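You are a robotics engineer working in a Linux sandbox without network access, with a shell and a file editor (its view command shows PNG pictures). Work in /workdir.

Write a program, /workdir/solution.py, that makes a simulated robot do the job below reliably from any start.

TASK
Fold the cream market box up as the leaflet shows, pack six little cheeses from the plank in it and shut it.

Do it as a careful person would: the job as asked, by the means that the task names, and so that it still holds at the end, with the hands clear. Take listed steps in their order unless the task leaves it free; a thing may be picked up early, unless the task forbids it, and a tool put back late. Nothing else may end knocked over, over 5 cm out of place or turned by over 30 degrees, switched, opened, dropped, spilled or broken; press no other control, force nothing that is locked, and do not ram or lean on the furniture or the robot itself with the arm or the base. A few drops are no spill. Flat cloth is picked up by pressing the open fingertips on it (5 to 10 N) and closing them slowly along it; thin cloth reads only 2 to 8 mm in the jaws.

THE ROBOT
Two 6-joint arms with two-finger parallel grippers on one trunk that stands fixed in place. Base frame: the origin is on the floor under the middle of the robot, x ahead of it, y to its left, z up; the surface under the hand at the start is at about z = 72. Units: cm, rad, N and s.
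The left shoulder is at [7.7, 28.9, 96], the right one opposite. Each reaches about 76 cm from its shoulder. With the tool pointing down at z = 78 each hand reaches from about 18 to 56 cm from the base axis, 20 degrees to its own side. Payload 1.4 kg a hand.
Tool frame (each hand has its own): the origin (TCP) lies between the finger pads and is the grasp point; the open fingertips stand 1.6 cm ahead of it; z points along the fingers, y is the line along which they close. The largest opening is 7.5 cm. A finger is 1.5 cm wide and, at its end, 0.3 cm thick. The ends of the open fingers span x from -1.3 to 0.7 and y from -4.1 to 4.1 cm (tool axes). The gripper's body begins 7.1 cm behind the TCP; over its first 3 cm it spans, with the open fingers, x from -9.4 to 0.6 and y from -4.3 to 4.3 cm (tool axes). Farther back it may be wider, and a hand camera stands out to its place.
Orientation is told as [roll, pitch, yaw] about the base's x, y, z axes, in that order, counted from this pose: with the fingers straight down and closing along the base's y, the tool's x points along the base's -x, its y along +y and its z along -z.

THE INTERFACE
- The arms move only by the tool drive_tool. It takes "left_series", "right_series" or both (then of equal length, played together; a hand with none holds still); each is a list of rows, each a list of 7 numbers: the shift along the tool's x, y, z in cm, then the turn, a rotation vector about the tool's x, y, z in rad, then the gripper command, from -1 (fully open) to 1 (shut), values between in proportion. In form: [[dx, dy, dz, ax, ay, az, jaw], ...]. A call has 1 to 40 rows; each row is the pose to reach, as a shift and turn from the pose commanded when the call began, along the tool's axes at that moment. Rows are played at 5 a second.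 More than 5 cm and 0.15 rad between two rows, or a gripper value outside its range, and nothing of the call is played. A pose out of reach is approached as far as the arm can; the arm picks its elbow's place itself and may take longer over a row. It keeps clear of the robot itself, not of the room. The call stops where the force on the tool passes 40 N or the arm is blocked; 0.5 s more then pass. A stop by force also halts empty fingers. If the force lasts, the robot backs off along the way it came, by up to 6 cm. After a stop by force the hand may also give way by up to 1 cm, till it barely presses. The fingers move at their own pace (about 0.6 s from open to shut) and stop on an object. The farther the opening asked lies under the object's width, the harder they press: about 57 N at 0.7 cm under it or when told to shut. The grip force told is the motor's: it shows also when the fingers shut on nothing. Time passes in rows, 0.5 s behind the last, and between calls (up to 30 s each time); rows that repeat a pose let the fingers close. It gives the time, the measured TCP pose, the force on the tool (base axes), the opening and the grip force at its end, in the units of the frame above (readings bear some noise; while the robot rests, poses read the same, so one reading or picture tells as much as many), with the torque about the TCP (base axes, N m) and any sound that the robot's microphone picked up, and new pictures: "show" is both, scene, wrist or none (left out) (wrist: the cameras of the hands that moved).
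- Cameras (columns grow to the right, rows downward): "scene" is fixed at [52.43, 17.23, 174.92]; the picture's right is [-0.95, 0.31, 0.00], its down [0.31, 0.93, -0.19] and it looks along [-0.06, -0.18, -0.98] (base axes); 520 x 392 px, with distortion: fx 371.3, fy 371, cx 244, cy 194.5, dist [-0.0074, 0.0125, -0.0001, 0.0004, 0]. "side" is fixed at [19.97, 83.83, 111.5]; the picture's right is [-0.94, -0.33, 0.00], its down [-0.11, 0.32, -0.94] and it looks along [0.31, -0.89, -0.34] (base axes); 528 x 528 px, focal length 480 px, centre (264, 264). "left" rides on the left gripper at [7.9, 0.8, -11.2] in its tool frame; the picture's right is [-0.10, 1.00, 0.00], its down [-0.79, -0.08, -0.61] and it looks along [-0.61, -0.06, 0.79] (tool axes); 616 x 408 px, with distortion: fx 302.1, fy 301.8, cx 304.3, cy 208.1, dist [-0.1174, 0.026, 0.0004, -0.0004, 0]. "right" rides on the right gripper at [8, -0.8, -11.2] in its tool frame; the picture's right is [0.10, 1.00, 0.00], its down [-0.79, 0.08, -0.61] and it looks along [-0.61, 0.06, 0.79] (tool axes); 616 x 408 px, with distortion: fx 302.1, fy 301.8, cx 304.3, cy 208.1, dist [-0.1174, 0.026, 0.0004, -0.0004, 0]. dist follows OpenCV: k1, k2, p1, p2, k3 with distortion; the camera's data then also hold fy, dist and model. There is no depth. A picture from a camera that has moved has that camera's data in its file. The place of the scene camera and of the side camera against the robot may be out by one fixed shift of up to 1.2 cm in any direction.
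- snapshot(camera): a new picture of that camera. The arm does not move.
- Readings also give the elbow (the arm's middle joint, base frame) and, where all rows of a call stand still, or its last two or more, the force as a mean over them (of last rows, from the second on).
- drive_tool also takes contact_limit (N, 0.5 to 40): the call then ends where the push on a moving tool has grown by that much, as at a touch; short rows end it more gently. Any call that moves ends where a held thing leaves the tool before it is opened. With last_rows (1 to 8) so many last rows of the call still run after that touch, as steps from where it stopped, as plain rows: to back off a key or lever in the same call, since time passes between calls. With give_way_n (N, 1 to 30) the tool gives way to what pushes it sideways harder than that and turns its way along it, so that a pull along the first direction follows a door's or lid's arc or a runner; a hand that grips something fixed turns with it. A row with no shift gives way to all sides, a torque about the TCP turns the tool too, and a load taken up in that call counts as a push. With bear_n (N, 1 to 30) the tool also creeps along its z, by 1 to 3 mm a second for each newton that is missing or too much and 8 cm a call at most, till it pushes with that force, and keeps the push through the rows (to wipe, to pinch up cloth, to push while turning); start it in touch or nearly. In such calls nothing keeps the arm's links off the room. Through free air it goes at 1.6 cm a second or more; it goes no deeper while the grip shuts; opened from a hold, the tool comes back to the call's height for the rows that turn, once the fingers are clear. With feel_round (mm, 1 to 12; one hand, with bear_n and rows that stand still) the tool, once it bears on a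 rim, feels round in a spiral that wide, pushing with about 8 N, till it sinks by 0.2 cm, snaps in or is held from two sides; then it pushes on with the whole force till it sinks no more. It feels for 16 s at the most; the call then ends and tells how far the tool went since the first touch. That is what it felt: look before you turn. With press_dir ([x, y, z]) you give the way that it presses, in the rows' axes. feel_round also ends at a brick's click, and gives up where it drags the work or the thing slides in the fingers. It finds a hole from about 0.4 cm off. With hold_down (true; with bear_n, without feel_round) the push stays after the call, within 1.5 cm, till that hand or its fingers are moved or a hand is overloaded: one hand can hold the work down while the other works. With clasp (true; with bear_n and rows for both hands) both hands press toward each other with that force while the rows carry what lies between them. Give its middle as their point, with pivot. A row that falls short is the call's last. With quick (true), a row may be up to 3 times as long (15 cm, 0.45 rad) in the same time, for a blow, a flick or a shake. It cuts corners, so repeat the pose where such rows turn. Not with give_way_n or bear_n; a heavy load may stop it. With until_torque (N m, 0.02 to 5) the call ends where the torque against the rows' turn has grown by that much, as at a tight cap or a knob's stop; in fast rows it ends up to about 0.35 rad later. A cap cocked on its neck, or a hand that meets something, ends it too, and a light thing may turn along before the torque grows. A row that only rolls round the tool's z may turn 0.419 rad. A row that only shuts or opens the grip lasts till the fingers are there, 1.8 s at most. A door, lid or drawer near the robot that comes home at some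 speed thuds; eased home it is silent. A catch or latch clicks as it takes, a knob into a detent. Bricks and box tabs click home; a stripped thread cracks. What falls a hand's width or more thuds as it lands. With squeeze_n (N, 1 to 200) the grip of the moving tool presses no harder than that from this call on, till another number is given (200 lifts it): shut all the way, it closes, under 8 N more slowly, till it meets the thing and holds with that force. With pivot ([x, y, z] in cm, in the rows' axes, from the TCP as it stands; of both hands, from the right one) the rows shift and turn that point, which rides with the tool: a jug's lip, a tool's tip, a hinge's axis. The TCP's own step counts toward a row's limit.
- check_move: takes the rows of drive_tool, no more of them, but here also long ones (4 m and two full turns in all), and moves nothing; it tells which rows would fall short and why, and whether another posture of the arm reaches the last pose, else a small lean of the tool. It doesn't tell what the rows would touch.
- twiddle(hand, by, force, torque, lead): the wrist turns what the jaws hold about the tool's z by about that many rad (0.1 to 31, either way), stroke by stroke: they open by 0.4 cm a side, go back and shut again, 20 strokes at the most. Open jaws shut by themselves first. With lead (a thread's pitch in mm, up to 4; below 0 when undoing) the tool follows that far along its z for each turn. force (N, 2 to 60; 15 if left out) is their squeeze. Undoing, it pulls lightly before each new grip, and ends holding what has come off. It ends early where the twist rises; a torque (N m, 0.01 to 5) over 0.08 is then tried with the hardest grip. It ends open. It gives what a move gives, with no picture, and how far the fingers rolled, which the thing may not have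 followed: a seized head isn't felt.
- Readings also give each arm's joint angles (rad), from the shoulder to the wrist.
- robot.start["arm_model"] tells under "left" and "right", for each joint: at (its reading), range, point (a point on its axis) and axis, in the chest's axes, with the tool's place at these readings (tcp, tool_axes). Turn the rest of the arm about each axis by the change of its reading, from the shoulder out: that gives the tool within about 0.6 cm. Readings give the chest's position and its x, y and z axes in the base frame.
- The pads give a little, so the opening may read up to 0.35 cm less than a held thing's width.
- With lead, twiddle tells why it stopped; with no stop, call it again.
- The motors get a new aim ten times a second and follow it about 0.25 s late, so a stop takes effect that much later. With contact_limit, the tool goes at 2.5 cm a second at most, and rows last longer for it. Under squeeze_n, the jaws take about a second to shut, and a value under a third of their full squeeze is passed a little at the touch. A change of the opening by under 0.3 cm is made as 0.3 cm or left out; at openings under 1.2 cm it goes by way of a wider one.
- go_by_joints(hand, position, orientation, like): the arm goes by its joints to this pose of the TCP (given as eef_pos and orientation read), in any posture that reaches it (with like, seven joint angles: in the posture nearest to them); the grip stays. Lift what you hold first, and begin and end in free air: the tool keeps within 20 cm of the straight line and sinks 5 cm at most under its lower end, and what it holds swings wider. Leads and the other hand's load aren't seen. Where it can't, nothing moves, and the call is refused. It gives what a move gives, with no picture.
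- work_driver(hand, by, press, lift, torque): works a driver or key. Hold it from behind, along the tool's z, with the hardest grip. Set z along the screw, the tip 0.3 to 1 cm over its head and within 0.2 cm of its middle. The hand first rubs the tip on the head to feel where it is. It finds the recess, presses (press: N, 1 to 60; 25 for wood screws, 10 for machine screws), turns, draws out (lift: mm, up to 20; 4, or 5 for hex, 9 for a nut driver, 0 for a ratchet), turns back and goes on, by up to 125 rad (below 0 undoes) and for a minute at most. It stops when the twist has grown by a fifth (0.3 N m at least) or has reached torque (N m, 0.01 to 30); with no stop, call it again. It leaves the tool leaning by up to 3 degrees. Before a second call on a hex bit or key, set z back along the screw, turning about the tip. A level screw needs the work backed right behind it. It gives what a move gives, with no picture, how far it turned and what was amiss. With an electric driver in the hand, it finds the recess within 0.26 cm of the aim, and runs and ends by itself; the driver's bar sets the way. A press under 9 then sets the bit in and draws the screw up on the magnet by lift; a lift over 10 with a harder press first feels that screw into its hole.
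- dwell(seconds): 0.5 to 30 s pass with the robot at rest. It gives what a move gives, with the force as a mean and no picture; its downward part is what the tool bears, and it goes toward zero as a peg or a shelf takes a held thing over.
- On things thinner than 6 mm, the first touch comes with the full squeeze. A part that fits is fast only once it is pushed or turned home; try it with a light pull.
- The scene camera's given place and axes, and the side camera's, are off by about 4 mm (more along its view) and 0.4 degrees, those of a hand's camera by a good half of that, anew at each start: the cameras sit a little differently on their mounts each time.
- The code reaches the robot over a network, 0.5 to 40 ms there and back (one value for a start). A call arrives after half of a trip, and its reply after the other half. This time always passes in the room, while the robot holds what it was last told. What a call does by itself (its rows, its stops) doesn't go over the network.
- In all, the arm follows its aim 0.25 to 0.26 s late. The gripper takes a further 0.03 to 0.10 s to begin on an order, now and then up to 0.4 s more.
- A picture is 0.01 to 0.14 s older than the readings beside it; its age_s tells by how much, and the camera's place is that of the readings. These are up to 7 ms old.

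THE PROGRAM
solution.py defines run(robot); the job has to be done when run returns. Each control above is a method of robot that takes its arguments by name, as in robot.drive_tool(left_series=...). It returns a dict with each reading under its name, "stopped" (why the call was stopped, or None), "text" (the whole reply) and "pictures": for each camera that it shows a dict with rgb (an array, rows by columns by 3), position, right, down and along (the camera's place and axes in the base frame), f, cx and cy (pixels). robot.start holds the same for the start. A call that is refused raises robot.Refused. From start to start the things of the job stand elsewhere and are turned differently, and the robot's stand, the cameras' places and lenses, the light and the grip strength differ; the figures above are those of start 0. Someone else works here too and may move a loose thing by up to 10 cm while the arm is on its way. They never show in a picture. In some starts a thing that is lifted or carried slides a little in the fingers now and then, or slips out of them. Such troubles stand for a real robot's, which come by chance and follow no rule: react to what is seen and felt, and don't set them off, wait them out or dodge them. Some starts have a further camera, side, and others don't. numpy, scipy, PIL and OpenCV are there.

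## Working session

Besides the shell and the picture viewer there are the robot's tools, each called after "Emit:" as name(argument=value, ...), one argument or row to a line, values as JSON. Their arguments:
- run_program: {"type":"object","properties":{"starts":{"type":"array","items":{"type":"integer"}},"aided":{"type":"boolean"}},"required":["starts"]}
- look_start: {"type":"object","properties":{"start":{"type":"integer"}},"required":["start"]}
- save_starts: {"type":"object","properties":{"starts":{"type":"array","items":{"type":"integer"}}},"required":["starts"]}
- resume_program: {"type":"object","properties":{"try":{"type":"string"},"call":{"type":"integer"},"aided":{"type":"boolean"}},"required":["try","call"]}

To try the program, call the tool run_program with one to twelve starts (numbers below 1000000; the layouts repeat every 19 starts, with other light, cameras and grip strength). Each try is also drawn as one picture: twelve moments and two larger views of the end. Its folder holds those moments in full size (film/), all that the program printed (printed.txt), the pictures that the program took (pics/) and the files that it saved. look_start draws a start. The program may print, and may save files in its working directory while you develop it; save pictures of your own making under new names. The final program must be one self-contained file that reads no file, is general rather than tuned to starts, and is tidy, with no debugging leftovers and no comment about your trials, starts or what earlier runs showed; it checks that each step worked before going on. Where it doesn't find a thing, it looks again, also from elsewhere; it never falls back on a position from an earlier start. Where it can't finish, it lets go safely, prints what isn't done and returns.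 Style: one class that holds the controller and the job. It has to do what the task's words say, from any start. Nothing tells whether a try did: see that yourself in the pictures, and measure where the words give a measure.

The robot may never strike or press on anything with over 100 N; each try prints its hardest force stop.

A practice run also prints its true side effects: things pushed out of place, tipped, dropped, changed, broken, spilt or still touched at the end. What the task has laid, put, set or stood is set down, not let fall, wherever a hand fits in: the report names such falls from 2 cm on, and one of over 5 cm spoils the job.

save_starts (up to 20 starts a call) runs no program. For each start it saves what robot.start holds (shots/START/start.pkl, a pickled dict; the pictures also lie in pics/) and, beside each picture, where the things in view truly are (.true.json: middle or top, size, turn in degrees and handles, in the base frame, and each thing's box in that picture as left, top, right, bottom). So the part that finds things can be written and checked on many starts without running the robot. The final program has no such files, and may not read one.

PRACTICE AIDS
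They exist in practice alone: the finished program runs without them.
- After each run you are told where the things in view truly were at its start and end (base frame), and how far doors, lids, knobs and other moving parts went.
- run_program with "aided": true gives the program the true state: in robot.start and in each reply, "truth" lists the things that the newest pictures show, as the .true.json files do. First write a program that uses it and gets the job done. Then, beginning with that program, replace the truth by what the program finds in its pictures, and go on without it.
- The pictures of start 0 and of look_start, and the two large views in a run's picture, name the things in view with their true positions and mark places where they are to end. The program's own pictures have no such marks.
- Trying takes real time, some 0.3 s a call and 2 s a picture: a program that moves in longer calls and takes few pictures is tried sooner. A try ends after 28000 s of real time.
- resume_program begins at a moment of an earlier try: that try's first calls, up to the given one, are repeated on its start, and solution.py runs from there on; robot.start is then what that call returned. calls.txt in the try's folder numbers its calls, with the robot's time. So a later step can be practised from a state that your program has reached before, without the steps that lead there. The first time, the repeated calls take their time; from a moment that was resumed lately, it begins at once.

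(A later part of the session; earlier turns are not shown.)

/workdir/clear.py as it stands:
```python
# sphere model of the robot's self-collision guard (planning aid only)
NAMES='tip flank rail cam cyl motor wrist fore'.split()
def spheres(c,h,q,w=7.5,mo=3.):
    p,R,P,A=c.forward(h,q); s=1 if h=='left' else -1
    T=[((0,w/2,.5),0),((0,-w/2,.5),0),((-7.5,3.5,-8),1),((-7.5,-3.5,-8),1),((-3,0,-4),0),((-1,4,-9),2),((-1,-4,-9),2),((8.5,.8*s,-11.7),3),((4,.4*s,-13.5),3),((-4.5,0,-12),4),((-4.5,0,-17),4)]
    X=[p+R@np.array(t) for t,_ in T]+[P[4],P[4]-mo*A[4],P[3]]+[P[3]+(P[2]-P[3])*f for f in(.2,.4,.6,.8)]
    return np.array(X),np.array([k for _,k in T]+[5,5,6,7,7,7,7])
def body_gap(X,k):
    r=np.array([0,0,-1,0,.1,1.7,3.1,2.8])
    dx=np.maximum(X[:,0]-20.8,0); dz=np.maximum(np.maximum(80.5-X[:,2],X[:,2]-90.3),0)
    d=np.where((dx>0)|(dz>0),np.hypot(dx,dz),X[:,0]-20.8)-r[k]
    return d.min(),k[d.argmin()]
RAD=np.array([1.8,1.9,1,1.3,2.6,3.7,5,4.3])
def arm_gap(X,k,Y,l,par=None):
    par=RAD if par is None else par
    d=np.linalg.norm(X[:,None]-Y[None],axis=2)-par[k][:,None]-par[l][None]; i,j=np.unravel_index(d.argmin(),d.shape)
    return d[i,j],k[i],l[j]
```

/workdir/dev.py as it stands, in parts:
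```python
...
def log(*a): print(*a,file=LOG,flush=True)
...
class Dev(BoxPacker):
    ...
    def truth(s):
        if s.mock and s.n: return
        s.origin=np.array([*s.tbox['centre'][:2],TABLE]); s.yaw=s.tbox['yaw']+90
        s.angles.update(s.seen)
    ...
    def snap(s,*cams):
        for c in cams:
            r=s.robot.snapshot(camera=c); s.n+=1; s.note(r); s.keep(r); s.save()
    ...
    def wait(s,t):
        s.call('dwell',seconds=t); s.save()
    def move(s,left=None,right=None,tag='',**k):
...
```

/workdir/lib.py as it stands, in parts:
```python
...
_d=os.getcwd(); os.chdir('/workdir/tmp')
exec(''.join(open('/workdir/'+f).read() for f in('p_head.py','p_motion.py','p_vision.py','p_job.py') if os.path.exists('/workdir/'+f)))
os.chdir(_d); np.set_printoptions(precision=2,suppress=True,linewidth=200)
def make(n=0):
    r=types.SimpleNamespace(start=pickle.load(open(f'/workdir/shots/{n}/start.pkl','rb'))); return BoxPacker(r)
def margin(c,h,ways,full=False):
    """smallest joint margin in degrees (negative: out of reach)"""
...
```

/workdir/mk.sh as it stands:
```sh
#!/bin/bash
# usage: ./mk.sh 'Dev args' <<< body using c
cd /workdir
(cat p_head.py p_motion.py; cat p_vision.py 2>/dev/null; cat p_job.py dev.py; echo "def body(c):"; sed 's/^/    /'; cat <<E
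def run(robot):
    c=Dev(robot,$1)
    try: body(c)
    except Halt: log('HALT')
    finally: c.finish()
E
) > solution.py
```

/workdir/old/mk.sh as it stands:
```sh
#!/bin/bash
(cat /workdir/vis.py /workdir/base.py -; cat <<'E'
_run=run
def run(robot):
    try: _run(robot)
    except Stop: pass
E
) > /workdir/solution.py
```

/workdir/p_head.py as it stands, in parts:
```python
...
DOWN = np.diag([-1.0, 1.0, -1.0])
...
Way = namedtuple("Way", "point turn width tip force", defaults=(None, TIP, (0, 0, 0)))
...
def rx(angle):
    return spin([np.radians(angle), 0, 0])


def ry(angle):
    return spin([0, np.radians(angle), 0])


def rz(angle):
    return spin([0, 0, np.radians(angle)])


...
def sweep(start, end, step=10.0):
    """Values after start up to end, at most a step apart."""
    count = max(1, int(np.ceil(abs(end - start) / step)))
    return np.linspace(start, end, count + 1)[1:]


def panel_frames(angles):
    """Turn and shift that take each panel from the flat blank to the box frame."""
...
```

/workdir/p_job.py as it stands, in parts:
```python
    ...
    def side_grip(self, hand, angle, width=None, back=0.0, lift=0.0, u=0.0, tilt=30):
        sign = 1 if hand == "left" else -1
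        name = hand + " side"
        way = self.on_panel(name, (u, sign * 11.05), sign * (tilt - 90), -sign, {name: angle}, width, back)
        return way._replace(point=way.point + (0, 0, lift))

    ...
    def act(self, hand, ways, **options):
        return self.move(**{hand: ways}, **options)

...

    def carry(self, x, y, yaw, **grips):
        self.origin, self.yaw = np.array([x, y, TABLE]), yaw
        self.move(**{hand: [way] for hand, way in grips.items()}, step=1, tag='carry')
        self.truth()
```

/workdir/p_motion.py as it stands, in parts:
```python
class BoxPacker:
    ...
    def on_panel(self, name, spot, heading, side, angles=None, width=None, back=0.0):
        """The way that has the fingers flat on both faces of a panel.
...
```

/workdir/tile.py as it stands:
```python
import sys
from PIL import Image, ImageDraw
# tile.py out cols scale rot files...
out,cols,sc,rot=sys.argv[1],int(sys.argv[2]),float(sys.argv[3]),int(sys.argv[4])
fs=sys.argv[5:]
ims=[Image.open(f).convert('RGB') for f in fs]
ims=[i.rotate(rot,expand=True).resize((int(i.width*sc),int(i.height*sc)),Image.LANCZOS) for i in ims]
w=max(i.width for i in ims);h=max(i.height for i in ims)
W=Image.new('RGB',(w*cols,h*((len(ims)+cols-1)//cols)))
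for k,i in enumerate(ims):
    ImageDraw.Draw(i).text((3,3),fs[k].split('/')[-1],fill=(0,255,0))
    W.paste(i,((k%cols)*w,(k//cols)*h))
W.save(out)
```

Emit:
resume_program(
  try="runs/034_start0",
  call=79,
  aided=true,
)

```text
start 0: the program ran to its end; ended at 323 s after 25 calls; force stops 0; side effects: cheese box left side is still touched; picture: runs/040_start0/film.png
truly, at the start (base frame, cm): cream market box middle [41.6, 13.0, 72.1], turned -88.0 degrees; little cheese middle [45.0, -17.7, 74.2], turned 120.0 degrees; cream market box inside top [41.8, 13.0, 72.3], turned -88.0 degrees; little cheese middle [36.8, -17.7, 74.2], turned -5.0 degrees; little cheese middle [36.8, -9.3, 74.2], turned -59.0 degrees; little cheese middle [53.2, -17.7, 74.2], turned 66.0 degrees; little cheese middle [45.0, -9.3, 74.2], turned -162.0 degrees; little cheese middle [53.2, -9.3, 74.2], turned -56.0 degrees; plank middle [45.0, -13.5, 72.5], turned -90.0 degrees; cream market box front wall middle [32.0, 12.6, 72.1], turned to -0.0 degrees (shut 90.0, open 0.0); cream market box wall top middle [29.2, 12.5, 72.1], turned to 0.0 degrees (shut 90.0, open 0.0); cream market box inner wall middle [26.5, 12.4, 72.1], turned to 0.0 degrees (shut 90.0, open 0.0); cream market box right front ear middle [32.4, 0.5, 72.1], turned to -0.0 degrees (shut 90.0, open 0.0); cream market box right side middle [42.1, 0.9, 72.1], turned to 0.0 degrees (shut 90.0, open 0.0); cream market box left front ear middle [31.4, 24.7, 72.1], turned to -0.0 degrees (shut 90.0, open 0.0); cream market box left side middle [41.2, 25.1, 72.1], turned to -0.0 degrees (shut 90.0, open 0.0)
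truly, at the end (base frame, cm): cream market box middle [48.6, 11.9, 72.2], turned -87.0 degrees; little cheese middle [45.0, -17.7, 74.2], turned 120.0 degrees; cream market box inside top [48.8, 12.0, 72.3], turned -87.0 degrees; little cheese middle [36.8, -17.7, 74.2], turned -5.0 degrees; little cheese middle [36.8, -9.3, 74.2], turned -59.0 degrees; little cheese middle [53.2, -17.7, 74.2], turned 66.0 degrees; little cheese middle [45.0, -9.3, 74.2], turned -162.0 degrees; little cheese middle [53.2, -9.3, 74.2], turned -56.0 degrees; cream market box left side middle [48.2, 21.6, 74.7], turned to 88.6 degrees (shut 90.0, open 0.0); cream market box left back ear middle [55.5, 19.2, 74.7], turned to 82.8 degrees (shut 90.0, open 0.0); cream market box left front ear middle [41.5, 18.4, 74.7], turned to 89.9 degrees (shut 90.0, open 0.0); cream market box inner wall middle [42.1, 11.7, 74.8], turned to 98.6 degrees (shut 90.0, open 0.0); cream market box back wall middle [57.9, 12.4, 73.4], turned to 31.0 degrees (shut 90.0, open 0.0); cream market box wall top middle [41.8, 11.6, 77.2], turned to 80.5 degrees (shut 90.0, open 0.0); cream market box front wall middle [41.4, 11.6, 74.7], turned to 89.5 degrees (shut 90.0, open 0.0); cream market box left lid wing middle [65.2, 23.7, 78.6], turned to 1.3 degrees (shut 90.0, open 0.0)
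truly, parts that move: cream market box front wall turns from 90 (shut) to 0 (open) degrees: -0 at the start, -0 to 90.7 on the way, 89.5 at the end; cream market box wall top turns from 90 (shut) to 0 (open) degrees: 0 at the start, 0 to 97.5 on the way, 80.5 at the end; cream market box inner wall turns from 90 (shut) to 0 (open) degrees: 0 at the start, 0 to 111.3 on the way, 98.6 at the end; cream market box right front ear turns from 90 (shut) to 0 (open) degrees: -0 at the start, -0 to 98.1 on the way, 89.6 at the end; cream market box right side turns from 90 (shut) to 0 (open) degrees: 0 at the start, 0 to 90.4 on the way, 88.7 at the end; cream market box left front ear turns from 90 (shut) to 0 (open) degrees: -0 at the start, -0 to 95.2 on the way, 89.9 at the end; cream market box left side turns from 90 (shut) to 0 (open) degrees: -0 at the start, -0 to 89.9 on the way, 88.6 at the end; cream market box right back ear turns from 90 (shut) to 0 (open) degrees: 82.7 at the start, 82.7 to 82.7 on the way, 82.7 at the end
```

```bash
cd /workdir; ./lg 260
```

```text
/workdir/runs/040_start0
80  r(-18.1 -3.2 12.3) d(-0.2 -0.2 -0.0) F(-0.9 -2.7 -0.2) B(0.0 0.0)+0/1 LS=89 LBE=79 LFE=83 FW=30 RFE=82 
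81  r(-18.0 -2.9 3.2) d(-0.1 0.1 0.3) F(0.1 0.2 0.4) B(0.0 0.0)+0/1 LS=89 LBE=79 LFE=83 FW=30 RFE=82 
82 90 r(-6.9 -3.4 8.8) d(0.4 -0.4 0.3) F(-4.4 -2.9 1.0) B(0.2 -0.0)+0/1 LS=89 IW=5 WT=5 LBE=79 RFE=89 LFE=90 FW=89 RS=81 
83 t70 r(-2.6 -3.7 6.5) d(-0.3 -0.7 -0.1) F(-4.1 -3.5 4.5) B(0.9 -0.0)+2/0 LS=89 WT=58 IW=14 RFE=98 FW=91 LBE=79 LFE=95 RS=83 
84 t100 r(-3.8 -3.4 4.1) d(-0.9 -0.4 -0.4) F(1.5 1.8 5.7) B(0.0 0.0)+1/0 LS=89 WT=92 IW=13 RFE=94 FW=91 LBE=79 LFE=91 RS=90 
85 t125 r(-4.0 -3.3 2.2) d(-0.6 -0.3 -0.8) F(3.0 2.8 4.7) B(-0.1 0.1)-0/0 LS=90 RFE=92 IW=34 WT=98 FW=90 LBE=79 LFE=90 RS=90 
86 t145 r(-5.0 -3.3 1.7) d(-0.7 -0.3 -0.4) F(-1.2 -1.0 4.2) B(-0.1 0.1)-0/0 LS=90 RFE=91 IW=49 FW=90 WT=97 LBE=79 LFE=90 RS=90 
87 low r(-6.2 -3.3 1.3) d(-0.8 -0.3 0.6) F(-1.7 -1.7 5.0) w3.61 B(-0.1 0.1)-0/0 LS=90 RFE=90 IW=47 FW=90 WT=97 LBE=79 LFE=90 RS=90 
88 shut r(-7.3 -3.2 1.3) d(-0.5 -0.2 0.6) F(-0.2 1.1 3.3) w0.87 B(0.1 0.2)-0/0 LS=90 RFE=90 IW=110 FW=90 WT=70 LBE=79 LFE=90 RS=88 
89  r(-7.1 -3.1 2.8) d(-0.3 -0.1 -0.7) F(-2.9 -1.3 -0.6) B(0.1 0.2)-0/0 LS=90 RFE=90 WT=70 IW=108 FW=90 LBE=79 LFE=90 RS=88 
90  r(-7.3 -3.2 3.1) d(-0.5 -0.2 -0.4) F(-1.6 0.1 -0.2) w0.87 B(0.1 0.2)-0/0 LS=90 RFE=90 WT=69 IW=111 FW=90 LBE=79 LFE=90 RS=88 
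91 drag r(-7.3 -3.2 3.0) d(-0.5 -0.2 0.5) F(-4.5 -2.6 0.7) w0.91 B(0.1 0.2)-0/0 LS=90 RFE=90 WT=79 IW=102 FW=90 LBE=79 LFE=90 RS=89 
92  r(-7.0 -2.9 6.4) d(-0.2 0.1 -0.6) F(-1.4 -2.1 -0.3) B(0.1 0.3)-0/0 LS=90 WT=78 RFE=90 IW=101 FW=90 LBE=79 LFE=90 RS=89 
93 press r(-7.0 -3.0 7.7) d(-0.2 -0.0 -0.3) F(-1.1 -0.8 -0.1) B(0.1 0.3)-0/0 LS=90 WT=80 RFE=90 IW=99 LBE=79 FW=90 LFE=90 RS=89  heard: click, click
94  r(-8.2 -24.9 15.8) d(-0.2 0.1 -0.2) F(-1.6 -0.9 -1.4) B(0.1 0.3)-0/0 LS=90 LBE=79 LFE=90 IW=99 WT=80 FW=90 
95  l(0.1 9.9 8.0) d(-0.1 0.0 -0.5) F(5.1 -0.4 -0.5) B(0.1 0.3)-0/0 LS=90 LBE=79 LFE=90 WT=80 IW=99 FW=90 
96  l(1.9 9.6 8.6) d(-0.1 -0.0 -0.4) F(1.8 0.3 0.3) B(0.0 0.0)+0/0 LS=90 LBE=79 LFE=90 WT=80 IW=99 FW=90 
97  l(2.0 9.7 2.1) d(-0.0 0.0 0.1) F(-0.3 0.1 0.7) B(0.0 0.0)+0/0 LS=90 LBE=79 LFE=90 IW=99 WT=80 FW=90 
98  l(2.0 9.7 2.0) d(0.0 0.0 0.1) F(-1.2 0.6 0.7) w0.23 B(0.0 0.0)+0/1 LS=90 LBE=79 LFE=90 IW=99 WT=80 FW=90 
99 pitch l(-0.9 9.6 4.1) d(1.1 -0.1 0.5) F(0.5 0.1 -0.2) w0.23 B(-3.4 -0.2)+1/17 LS=90 LBE=79 LFE=90 IW=99 WT=80 FW=90 BW=10 
100 pitch l(-3.4 9.2 5.6) d(2.1 -0.4 0.8) F(-1.5 0.8 1.7) w0.23 B(-6.2 -0.6)+0/35 LS=88 LBE=79 LFE=90 IW=99 WT=80 BW=22 FW=90 
101 pitch l(-10.6 9.4 5.8) d(0.6 -0.2 0.3) F(-2.5 0.5 2.1) w0.23 B(-13.4 -0.2)+0/75 LS=89 LBE=88 LFE=90 BW=68 IW=99 WT=80 FW=90 
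103 unpitch l(2.0 9.7 2.1) d(-0.0 0.0 0.1) F(0.1 -0.1 1.1) w0.23 B(0.1 -0.0)+1/0 LS=89 LBE=83 LFE=90 IW=99 BW=31 WT=80 FW=90 
{'front wall': 89.5, 'wall top': 80.5, 'inner wall': 98.6, 'right front ear': 89.6, 'right side': 88.7, 'left front ear': 89.9, 'left side': 88.6, 'left back ear': 82.8, 'right back ear': 82.7, 'back wall': 31.0, 'right lid wing': 0.3, 'lid': 0.0, 'left lid wi
```

```bash
cd /workdir; python3 - <<'E'
s=open('p_job.py').read()
s=s.replace("    def carry",'''    def front_grip(self, hand, width=None, lift=0.0, v=5.0, tilt=32):
        sign = 1 if hand == "left" else -1
        return Way((-6.8, sign * v, 2.2 + lift), rx(-sign * tilt) @ rz(-sign * 90) @ DOWN, width)

    def take_front(self, hand):
        self.act(hand, [self.front_grip(hand, 3.8, 7)])
        self.act(hand, [self.front_grip(hand, 3.8)], step=1.5)
        self.act(hand, [self.front_grip(hand, 0)] * 5, squeeze_n=50, tag='front')

    def leave_front(self, hand):
        self.act(hand, [self.front_grip(hand, 3.5)] * 3 + [self.front_grip(hand, 3.5, 8)], step=1.5)

    def wing_grip(self, hand, wall, lid, wing, width=None, back=0.0, slant=35):
        sign = 1 if hand == "left" else -1
        name = hand + " lid wing"
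        return self.on_panel(name, (21.3, sign * 11.4), sign * (slant - 180), -sign,
                             {"back wall": wall, "lid": lid, name: wing}, width, back)

    def under_wing(self, angle, aside=0.0):
        normal, along = ry(-angle)[:, 2], ry(-angle)[:, 0]
        axis = ry(-np.interp(angle, (30, 80), (10, 0))) @ rx(-np.interp(angle, (45, 88), (50, 35))) @ (0, 0, -1)
        across = normal - axis * (normal @ axis)
        across /= np.linalg.norm(across)
        width = np.interp(angle, (60, 88), (6.5, 4))
        point = (7.15, 11.2 + aside, 0.15) + np.interp(angle, (35, 85), (10.3, 14.1)) * along + (4.2 * (normal @ axis) - 0.15) * normal
        return Way(point, np.column_stack([np.cross(-across, axis), -across, axis]), width, (0, width / 2, 1.6))

    def carry''')
open('p_job.py','w').write(s)
E
cat > tmp/p3.py <<'E'
exec(open('/workdir/lib.py').read()); exec(open('/workdir/clear.py').read())
c=make(0)
def sp(h,w): return spheres(c,h,margin(c,h,[w],True)[2],2 if w.width is None else w.width)
print(c.under_wing(88).turn, c.wing_grip('left',88,0,0).turn,sep='\n')
for x,y,yaw in((38,12,0),(38,12,15),(38,12,30),(36,12,20),(40,12,25)):
    c.origin=np.array([x,y,72.]); c.yaw=yaw; g=c.front_grip('right'); S=sp('right',g)
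    print(x,y,yaw,'hold',margin(c,'right',[g]),'%.1f'%body_gap(*S)[0])
    for W in ([c.under_wing(28,4)]+[c.under_wing(a) for a in(28,45,60,75,88)],[c.wing_grip('left',*a) for a in((88,0,0),(35,65,0),(50,65,0),(80,10,50),(80,10,100),(80,10,150),(80,0,150))]):
        print('   ',' | '.join('%s b%.0f a%.0f'%(margin(c,'left',[w]),body_gap(*sp('left',w))[0],arm_gap(*S,*sp('left',w))[0]) for w in W))
for x,y,yaw in((38,12,0),(38,12,-15),(38,15,-25),(40,10,-10)):
    c.origin=np.array([x,y,72.]); c.yaw=yaw; g=c.front_grip('left'); S=sp('left',g)
    print(x,y,yaw,'hold',margin(c,'left',[g]),'%.1f'%body_gap(*S)[0])
    for W in ([c.wing_grip('right',*a) for a in((52,30,0),(52,45,0),(80,10,50),(80,10,100),(80,10,150),(80,0,150))],):
        print('   ',' | '.join('%s b%.0f a%.0f'%(margin(c,'right',[w]),body_gap(*sp('right',w))[0],arm_gap(*S,*sp('right',w))[0]) for w in W))
E
python3 tmp/p3.py
```

```text
[[-0.02  1.    0.  ]
 [ 0.82  0.02 -0.57]
 [-0.57 -0.01 -0.82]]
[[-0.02  1.   -0.03]
 [ 0.82  0.   -0.57]
 [-0.57 -0.03 -0.82]]
38 12 0 hold   66:2 6.9
      29:3 b18 a21 |   37:4 b19 a19 |   35:3 b20 a16 |   33:3 b22 a15 |   30:3 b24 a14 |   29:5 b21 a12
      26:3 b23 a13 |   28:5 b22 a13 |   27:5 b16 a11 |   55:2 b13 a10 |   53:2 b9 a6 |   34:3 b16 a-1 |   18:3 b19 a-0
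38 12 15 hold   61:4 8.2
      38:4 b18 a21 |   39:4 b19 a19 |   39:4 b19 a16 |   44:4 b19 a15 |   47:3 b18 a14 |   45:5 b17 a13
      41:3 b19 a14 |   43:5 b18 a13 |   33:2 b13 a13 |   44:2 b8 a11 |   51:2 b7 a7 |   17:5 b18 a-2 |   12:3 b20 a-1
38 12 30 hold   43:5 10.1
      40:4 b11 a21 |   43:4 b13 a19 |   42:4 b12 a16 |   48:4 b12 a15 |   51:2 b11 a14 |   47:2 b10 a13
      52:2 b12 a15 |   42:2 b12 a15 |   23:2 b8 a13 |   36:2 b4 a13 |   51:2 b6 a9 |   -0:5 b17 a-0 |    7:3 b20 a-0
36 12 20 hold   59:5 6.8
      38:4 b13 a21 |   40:4 b15 a19 |   40:4 b15 a16 |   45:4 b15 a15 |   50:4 b14 a14 |   51:3 b13 a13
      46:3 b15 a14 |   47:2 b14 a14 |   25:2 b10 a13 |   37:2 b4 a11 |   47:2 b5 a7 |    9:5 b16 a-2 |   12:3 b19 a-1
40 12 25 hold   48:5 11.4
      39:4 b15 a21 |   41:4 b17 a19 |   41:4 b16 a16 |   47:4 b16 a15 |   51:4 b16 a14 |   53:3 b14 a13
      49:3 b16 a15 |   52:2 b17 a15 |   30:2 b12 a13 |   43:2 b7 a12 |   55:2 b9 a8 |    7:5 b20 a-1 |    6:3 b23 a-1
38 12 0 hold   35:2 6.9
      21:3 b19 a17 |   54:3 b22 a16 |   68:3 b13 a13 |   45:3 b9 a9 |  -90:3 b14 a2 |  -90:3 b12 a4
38 12 -15 hold   24:5 8.2
      48:3 b23 a17 |   68:3 b18 a16 |   69:3 b8 a13 |   33:3 b7 a7 |  -90:3 b15 a3 |  -90:3 b13 a4
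38 15 -25 hold    4:5 9.4
      60:3 b18 a17 |   69:2 b15 a16 |   64:3 b5 a13 |   17:3 b7 a6 |  -90:5 b14 a4 |  -90:3 b15 a5
40 10 -10 hold   34:5 9.7
      36:3 b22 a17 |   62:3 b22 a16 |   70:3 b12 a13 |   40:3 b10 a9 |  -90:3 b15 a2 |  -90:3 b13 a4
```

```bash
cd /workdir; python3 - <<'E'
s=open('p_job.py').read()
s=s.replace("    def carry",'''    def raise_lid(self):
        start = self.angles["back wall"]
        way = self.under_wing(start, 4)
        self.move([way._replace(point=way.point + (0, 0, 8))])
        self.move([way, self.under_wing(start)], step=1.5, tag='under')
        self.move([self.under_wing(a) for a in sweep(start, 60, 5)], step=1.5, tag='60')
        self.move([self.under_wing(a) for a in sweep(60, 86, 5)], step=1.5, tag='86')
        self.move([self.wing_grip("left", 87, 0, 0, 0)] * 6, squeeze_n=40, tag='pinch')
        self.angles["back wall"] = 87

    def take_wing(self, hand):
        self.act(hand, [self.wing_grip(hand, 87, 0, 0, 4.5, 7)])
        self.act(hand, [self.wing_grip(hand, 87, 0, 0, 4.5)], step=1.5)
        self.act(hand, [self.wing_grip(hand, 87, 0, 0, 0)] * 6, squeeze_n=40, tag='pinch')

    def fork(self, hand, v, front, width, back=0.0):
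        sign = 1 if hand == "left" else -1
        way = self.on_panel("lid", (21.0, sign * v), sign * (30 - 180), -sign, None, width, back)
        normal = panel_frames(self.angles)["lid"][0][:, 2]
        return way._replace(point=way.point + (front - width / 2) * normal)

    def fold_wing(self, hand, gap=1.8):
        self.act(hand, [self.wing_grip(hand, 87, 0, a) for a in sweep(0, 115, 6)], step=1, tag='wing')
        self.wait(7)
        self.act(hand, [self.wing_grip(hand, 87, 0, a) for a in sweep(115, 70, 6)], step=1)
        self.act(hand, [self.wing_grip(hand, 87, 0, 70, 3)] * 3 + [self.wing_grip(hand, 87, 0, 70, 3, 5)], step=1.5, tag='off')
        self.act(hand, [self.fork(hand, 14.3, 2.4, 4.5, 4), self.fork(hand, 14.3, 2.4, 4.5)], step=1.5)
        self.act(hand, [self.fork(hand, 9.3, 2.4, 4.0)], step=0.8, tag='in')
        self.act(hand, [self.fork(hand, v, w - 0.15, w) for v, w in ((8.2, 2.8), (7.2, 2.2), (6.5, gap), (6.5, gap))], step=0.5, tag='hem')
        self.wait(10)

    def leave_wing(self, hand):
        self.act(hand, [self.fork(hand, 8.0, 3.0, 4.5), self.fork(hand, 13.5, 3.0, 4.5), self.fork(hand, 13.5, 3.0, 4.5, 6)], step=1, tag='left wing')

    def carry''')
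open('p_job.py','w').write(s)
E
./mk.sh 'resume=(40,104)' <<'EOF'
c.truth()
c.take_front('right')
g=lambda w,b=0,l=0: c.side_grip('left',90,w,b,.4+l,2,48)
c.move([g(3.5)]*3+[g(3.5,0,7),Way((0,24,16),DOWN)])
c.carry(38,12,0,right=c.front_grip('right'))
c.raise_lid()
c.leave_front('right')
c.move(right=[Way((-4,-16,20),c.wing_grip('right',87,0,0).turn)])
c.take_wing('right')
c.snap('side')
c.fold_wing('left')
c.snap('side')
c.fold_wing('right')
c.snap('side')
c.leave_wing('left')
c.snap('side')
log(c.true)
EOF
python3 dry.py 0
```

```text
call 6 left joint 2.7 j2 @9;
call 7 left joint 1.2 j2 @6;
call 26 arms 2.7 flank-motor @20;
call 35 left joint 2.8 j3 @15;
dry ok
```

Emit:
resume_program(
  try="runs/040_start0",
  call=104,
  aided=true,
)

```text
start 0: the program ran to its end; ended at 429 s after 36 calls; force stops 0; side effects: none; picture: runs/041_start0/film.png
truly, at the start (base frame, cm): cream market box middle [41.6, 13.0, 72.1], turned -88.0 degrees; little cheese middle [45.0, -17.7, 74.2], turned 120.0 degrees; cream market box inside top [41.8, 13.0, 72.3], turned -88.0 degrees; little cheese middle [36.8, -17.7, 74.2], turned -5.0 degrees; little cheese middle [36.8, -9.3, 74.2], turned -59.0 degrees; little cheese middle [53.2, -17.7, 74.2], turned 66.0 degrees; little cheese middle [45.0, -9.3, 74.2], turned -162.0 degrees; little cheese middle [53.2, -9.3, 74.2], turned -56.0 degrees; plank middle [45.0, -13.5, 72.5], turned -90.0 degrees; cream market box front wall middle [32.0, 12.6, 72.1], turned to -0.0 degrees (shut 90.0, open 0.0); cream market box wall top middle [29.2, 12.5, 72.1], turned to 0.0 degrees (shut 90.0, open 0.0); cream market box inner wall middle [26.5, 12.4, 72.1], turned to 0.0 degrees (shut 90.0, open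 0.0); cream market box right front ear middle [32.4, 0.5, 72.1], turned to -0.0 degrees (shut 90.0, open 0.0); cream market box right side middle [42.1, 0.9, 72.1], turned to 0.0 degrees (shut 90.0, open 0.0); cream market box left front ear middle [31.4, 24.7, 72.1], turned to -0.0 degrees (shut 90.0, open 0.0); cream market box left side middle [41.2, 25.1, 72.1], turned to -0.0 degrees (shut 90.0, open 0.0)
truly, at the end (base frame, cm): cream market box middle [39.6, 12.0, 72.1], turned -91.0 degrees; little cheese middle [45.0, -17.7, 74.2], turned 120.0 degrees; cream market box inside top [39.7, 12.0, 72.3], turned -91.0 degrees; little cheese middle [36.8, -17.7, 74.2], turned -5.0 degrees; little cheese middle [36.8, -9.3, 74.2], turned -59.0 degrees; little cheese middle [53.2, -17.7, 74.2], turned 66.0 degrees; little cheese middle [45.0, -9.3, 74.2], turned -162.0 degrees; little cheese middle [53.2, -9.3, 74.2], turned -56.0 degrees; cream market box right back ear middle [46.6, 4.9, 74.7], turned to 82.8 degrees (shut 90.0, open 0.0); cream market box right lid wing middle [57.0, 0.7, 77.7], turned to 0.2 degrees (shut 90.0, open 0.0); cream market box lid middle [56.9, 11.7, 77.5], turned to 2.5 degrees (shut 90.0, open 0.0); cream market box right side middle [39.4, 2.3, 74.6], turned to 88.9 degrees (shut 90.0, open 0.0); cream market box back wall middle [48.9, 11.8, 73.2], turned to 26.4 degrees (shut 90.0, open 0.0); cream market box left back ear middle [46.9, 18.9, 74.7], turned to 81.7 degrees (shut 90.0, open 0.0); cream market box lid flap middle [64.5, 11.6, 81.7], turned to 0.0 degrees (shut 90.0, open 0.0); cream market box wall top middle [32.7, 12.1, 77.1], turned to 80.1 degrees (shut 90.0, open 0.0)
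truly, parts that move: cream market box front wall turns from 90 (shut) to 0 (open) degrees: -0 at the start, -0 to 90.7 on the way, 89.5 at the end; cream market box wall top turns from 90 (shut) to 0 (open) degrees: 0 at the start, 0 to 97.5 on the way, 80.1 at the end; cream market box inner wall turns from 90 (shut) to 0 (open) degrees: 0 at the start, 0 to 111.3 on the way, 99 at the end; cream market box right front ear turns from 90 (shut) to 0 (open) degrees: -0 at the start, -0 to 98.1 on the way, 89.6 at the end; cream market box right side turns from 90 (shut) to 0 (open) degrees: 0 at the start, 0 to 90.4 on the way, 88.9 at the end; cream market box left front ear turns from 90 (shut) to 0 (open) degrees: -0 at the start, -0 to 95.2 on the way, 89.6 at the end; cream market box left side turns from 90 (shut) to 0 (open) degrees: -0 at the start, -0 to 89.9 on the way, 88.8 at the end; cream market box right back ear turns from 90 (shut) to 0 (open) degrees: 82.7 at the start, 82.7 to 82.9 on the way, 82.8 at the end
```

```bash
cd /workdir; ./lg 260 | sed -E 's/ (LS|RS|LFE|RFE|IW|WT|FW)=[0-9]+//g'; d=$(ls -d runs/* | tail -1); python3 tile.py tmp/t.png 4 0.7 0 $(ls $d/pics/*side.png | tail -4)
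```

```text
/workdir/runs/041_start0
105  r(-6.8 -5.1 9.4) d(0.0 -0.1 0.2) F(-2.5 -2.2 0.1) B(0.0 0.0)+0/0 LBE=83 
106  r(-6.7 -5.0 2.6) d(0.1 -0.0 0.4) F(-0.5 -1.2 0.7) B(0.0 0.0)+0/0 LBE=83 
107 front r(-7.0 -5.0 2.5) d(-0.2 -0.0 0.3) F(-0.1 0.2 -0.3) w0.87 B(0.3 0.1)+0/0 LBE=83 
108  l(-0.3 23.9 16.1) d(-0.3 -0.1 0.1) F(-4.1 -0.9 -1.1) B(0.3 0.2)+0/0 RBE=83 
109 carry r(-5.9 -4.4 2.8) d(0.9 0.6 0.6) F(2.3 1.6 1.9) w0.87 B(1.5 0.3)+1/2 RBE=83 
110  l(17.3 15.3 11.3) d(-0.0 0.1 0.1) F(-3.9 -1.4 0.2) B(0.0 0.0)-1/3 RBE=83 
111 under l(17.3 11.2 2.8) d(-0.1 0.0 -0.3) F(2.4 0.4 -0.6) B(0.0 0.0)+0/2 LBE=83 L=4 
112 60 l(14.7 11.9 9.0) d(-0.1 0.7 -0.8) F(5.3 1.8 -1.5) B(0.1 -0.2)-1/2 LBE=86 
113 86 l(8.5 11.3 14.0) d(-0.0 0.1 -0.2) F(-2.2 -1.1 -0.3) B(0.1 -0.3)-2/2 LBE=82 
114 pinch l(7.9 11.3 14.4) d(-0.0 -0.1 0.1) F(0.3 -0.9 -0.4) B(0.1 -0.3)-2/2 LBE=82 
115  r(-7.0 -5.1 9.7) d(-0.2 -0.1 -0.5) F(0.9 1.8 -0.9) B(0.1 -0.3)-2/0 LBE=82 
116  r(-4.1 -16.1 19.7) d(-0.1 -0.1 -0.3) F(-2.2 0.0 -1.0) B(0.1 -0.3)-2/0 LBE=82 L=2 BW=26 
117  r(8.1 -15.4 20.2) d(-0.1 0.0 0.2) F(-3.4 -1.7 -0.8) B(0.1 -0.3)-2/0 LBE=82 L=2 BW=26 RBE=83 
118  r(7.9 -11.4 14.7) d(-0.0 0.0 0.4) F(-3.1 -1.8 -0.3) B(0.1 -0.3)-2/0 RBE=83 LBE=82 L=2 BW=26 
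119 pinch r(7.9 -11.4 14.2) d(0.0 0.0 -0.1) F(1.7 0.1 -0.1) B(0.1 -0.3)-2/0 RBE=83 LBE=82 L=2 BW=26 
121 wing l(5.8 8.3 14.4) d(-0.1 0.1 0.0) F(0.3 1.0 0.6) B(0.1 -0.3)-2/0 LBE=82 RBE=83 L=2 BW=26 
123  l(5.7 9.8 14.2) d(-0.1 -0.2 -0.2) F(1.2 -0.4 -0.4) B(0.1 -0.3)-2/0 RBE=83 LBE=82 L=2 
124 off l(3.3 10.9 18.3) d(-0.1 -0.1 -0.3) F(-0.3 0.2 -1.1) B(0.1 -0.3)-2/0 RBE=83 L=2 BW=26 LBE=82 
125  l(7.8 14.4 14.3) d(0.1 0.1 0.3) F(-2.2 -0.5 0.4) B(0.1 -0.3)-2/0 RBE=83 LBE=82 L=2 BW=26 
126 in l(7.4 9.4 13.7) d(-0.1 0.1 -0.3) F(0.5 1.0 0.6) B(0.1 -0.3)-2/0 LBE=82 RBE=83 L=2 BW=26 
127 hem l(7.0 6.7 14.2) d(-0.2 0.2 0.2) F(-0.8 0.0 -0.8) B(0.1 -0.3)-2/0 LBE=82 RBE=83 L=2 BW=26 
130 wing r(5.9 -8.2 14.7) d(0.0 0.0 0.3) F(-1.6 -2.9 0.0) B(0.1 -0.3)-2/0 LBE=82 RBE=83 BW=26 L=2 
132  r(5.7 -10.1 14.0) d(-0.1 -0.1 -0.4) F(-1.4 -1.0 -0.1) B(0.1 -0.3)-2/0 RBE=83 LBE=82 L=2 BW=26 
133 off r(3.4 -10.9 18.5) d(0.1 -0.0 -0.1) F(2.5 1.9 -0.1) B(0.1 -0.3)-2/0 LBE=82 L=2 BW=26 RBE=83 
134  r(7.6 -14.3 14.3) d(-0.1 -0.0 0.3) F(-3.3 -1.7 0.3) B(0.1 -0.3)-2/0 LBE=82 RBE=83 L=2 BW=26 
135 in r(7.4 -9.3 14.3) d(-0.0 0.0 0.3) F(-1.9 -1.7 -0.6) B(0.1 -0.3)-2/0 LBE=82 RBE=83 L=2 BW=26 
136 hem r(7.1 -6.5 14.3) d(0.0 0.0 0.2) F(-0.8 -0.4 -0.6) B(0.1 -0.3)-2/0 LBE=82 RBE=83 L=2 BW=26 
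139 left wing l(7.3 16.3 19.2) d(-0.1 -0.2 -0.0) F(-0.2 -0.6 -0.1) B(0.1 -0.3)-2/0 RBE=83 L=2 BW=26 LBE=82 
{'front wall': 89.5, 'wall top': 80.1, 'inner wall': 99.0, 'right front ear': 89.6, 'right side': 88.9, 'left front ear': 89.6, 'left side': 88.8, 'left back ear': 81.7, 'right back ear': 82.8, 'back wall': 26.4, 'right lid wing': 0.2, 'lid': 2.5, 'left lid wi
```

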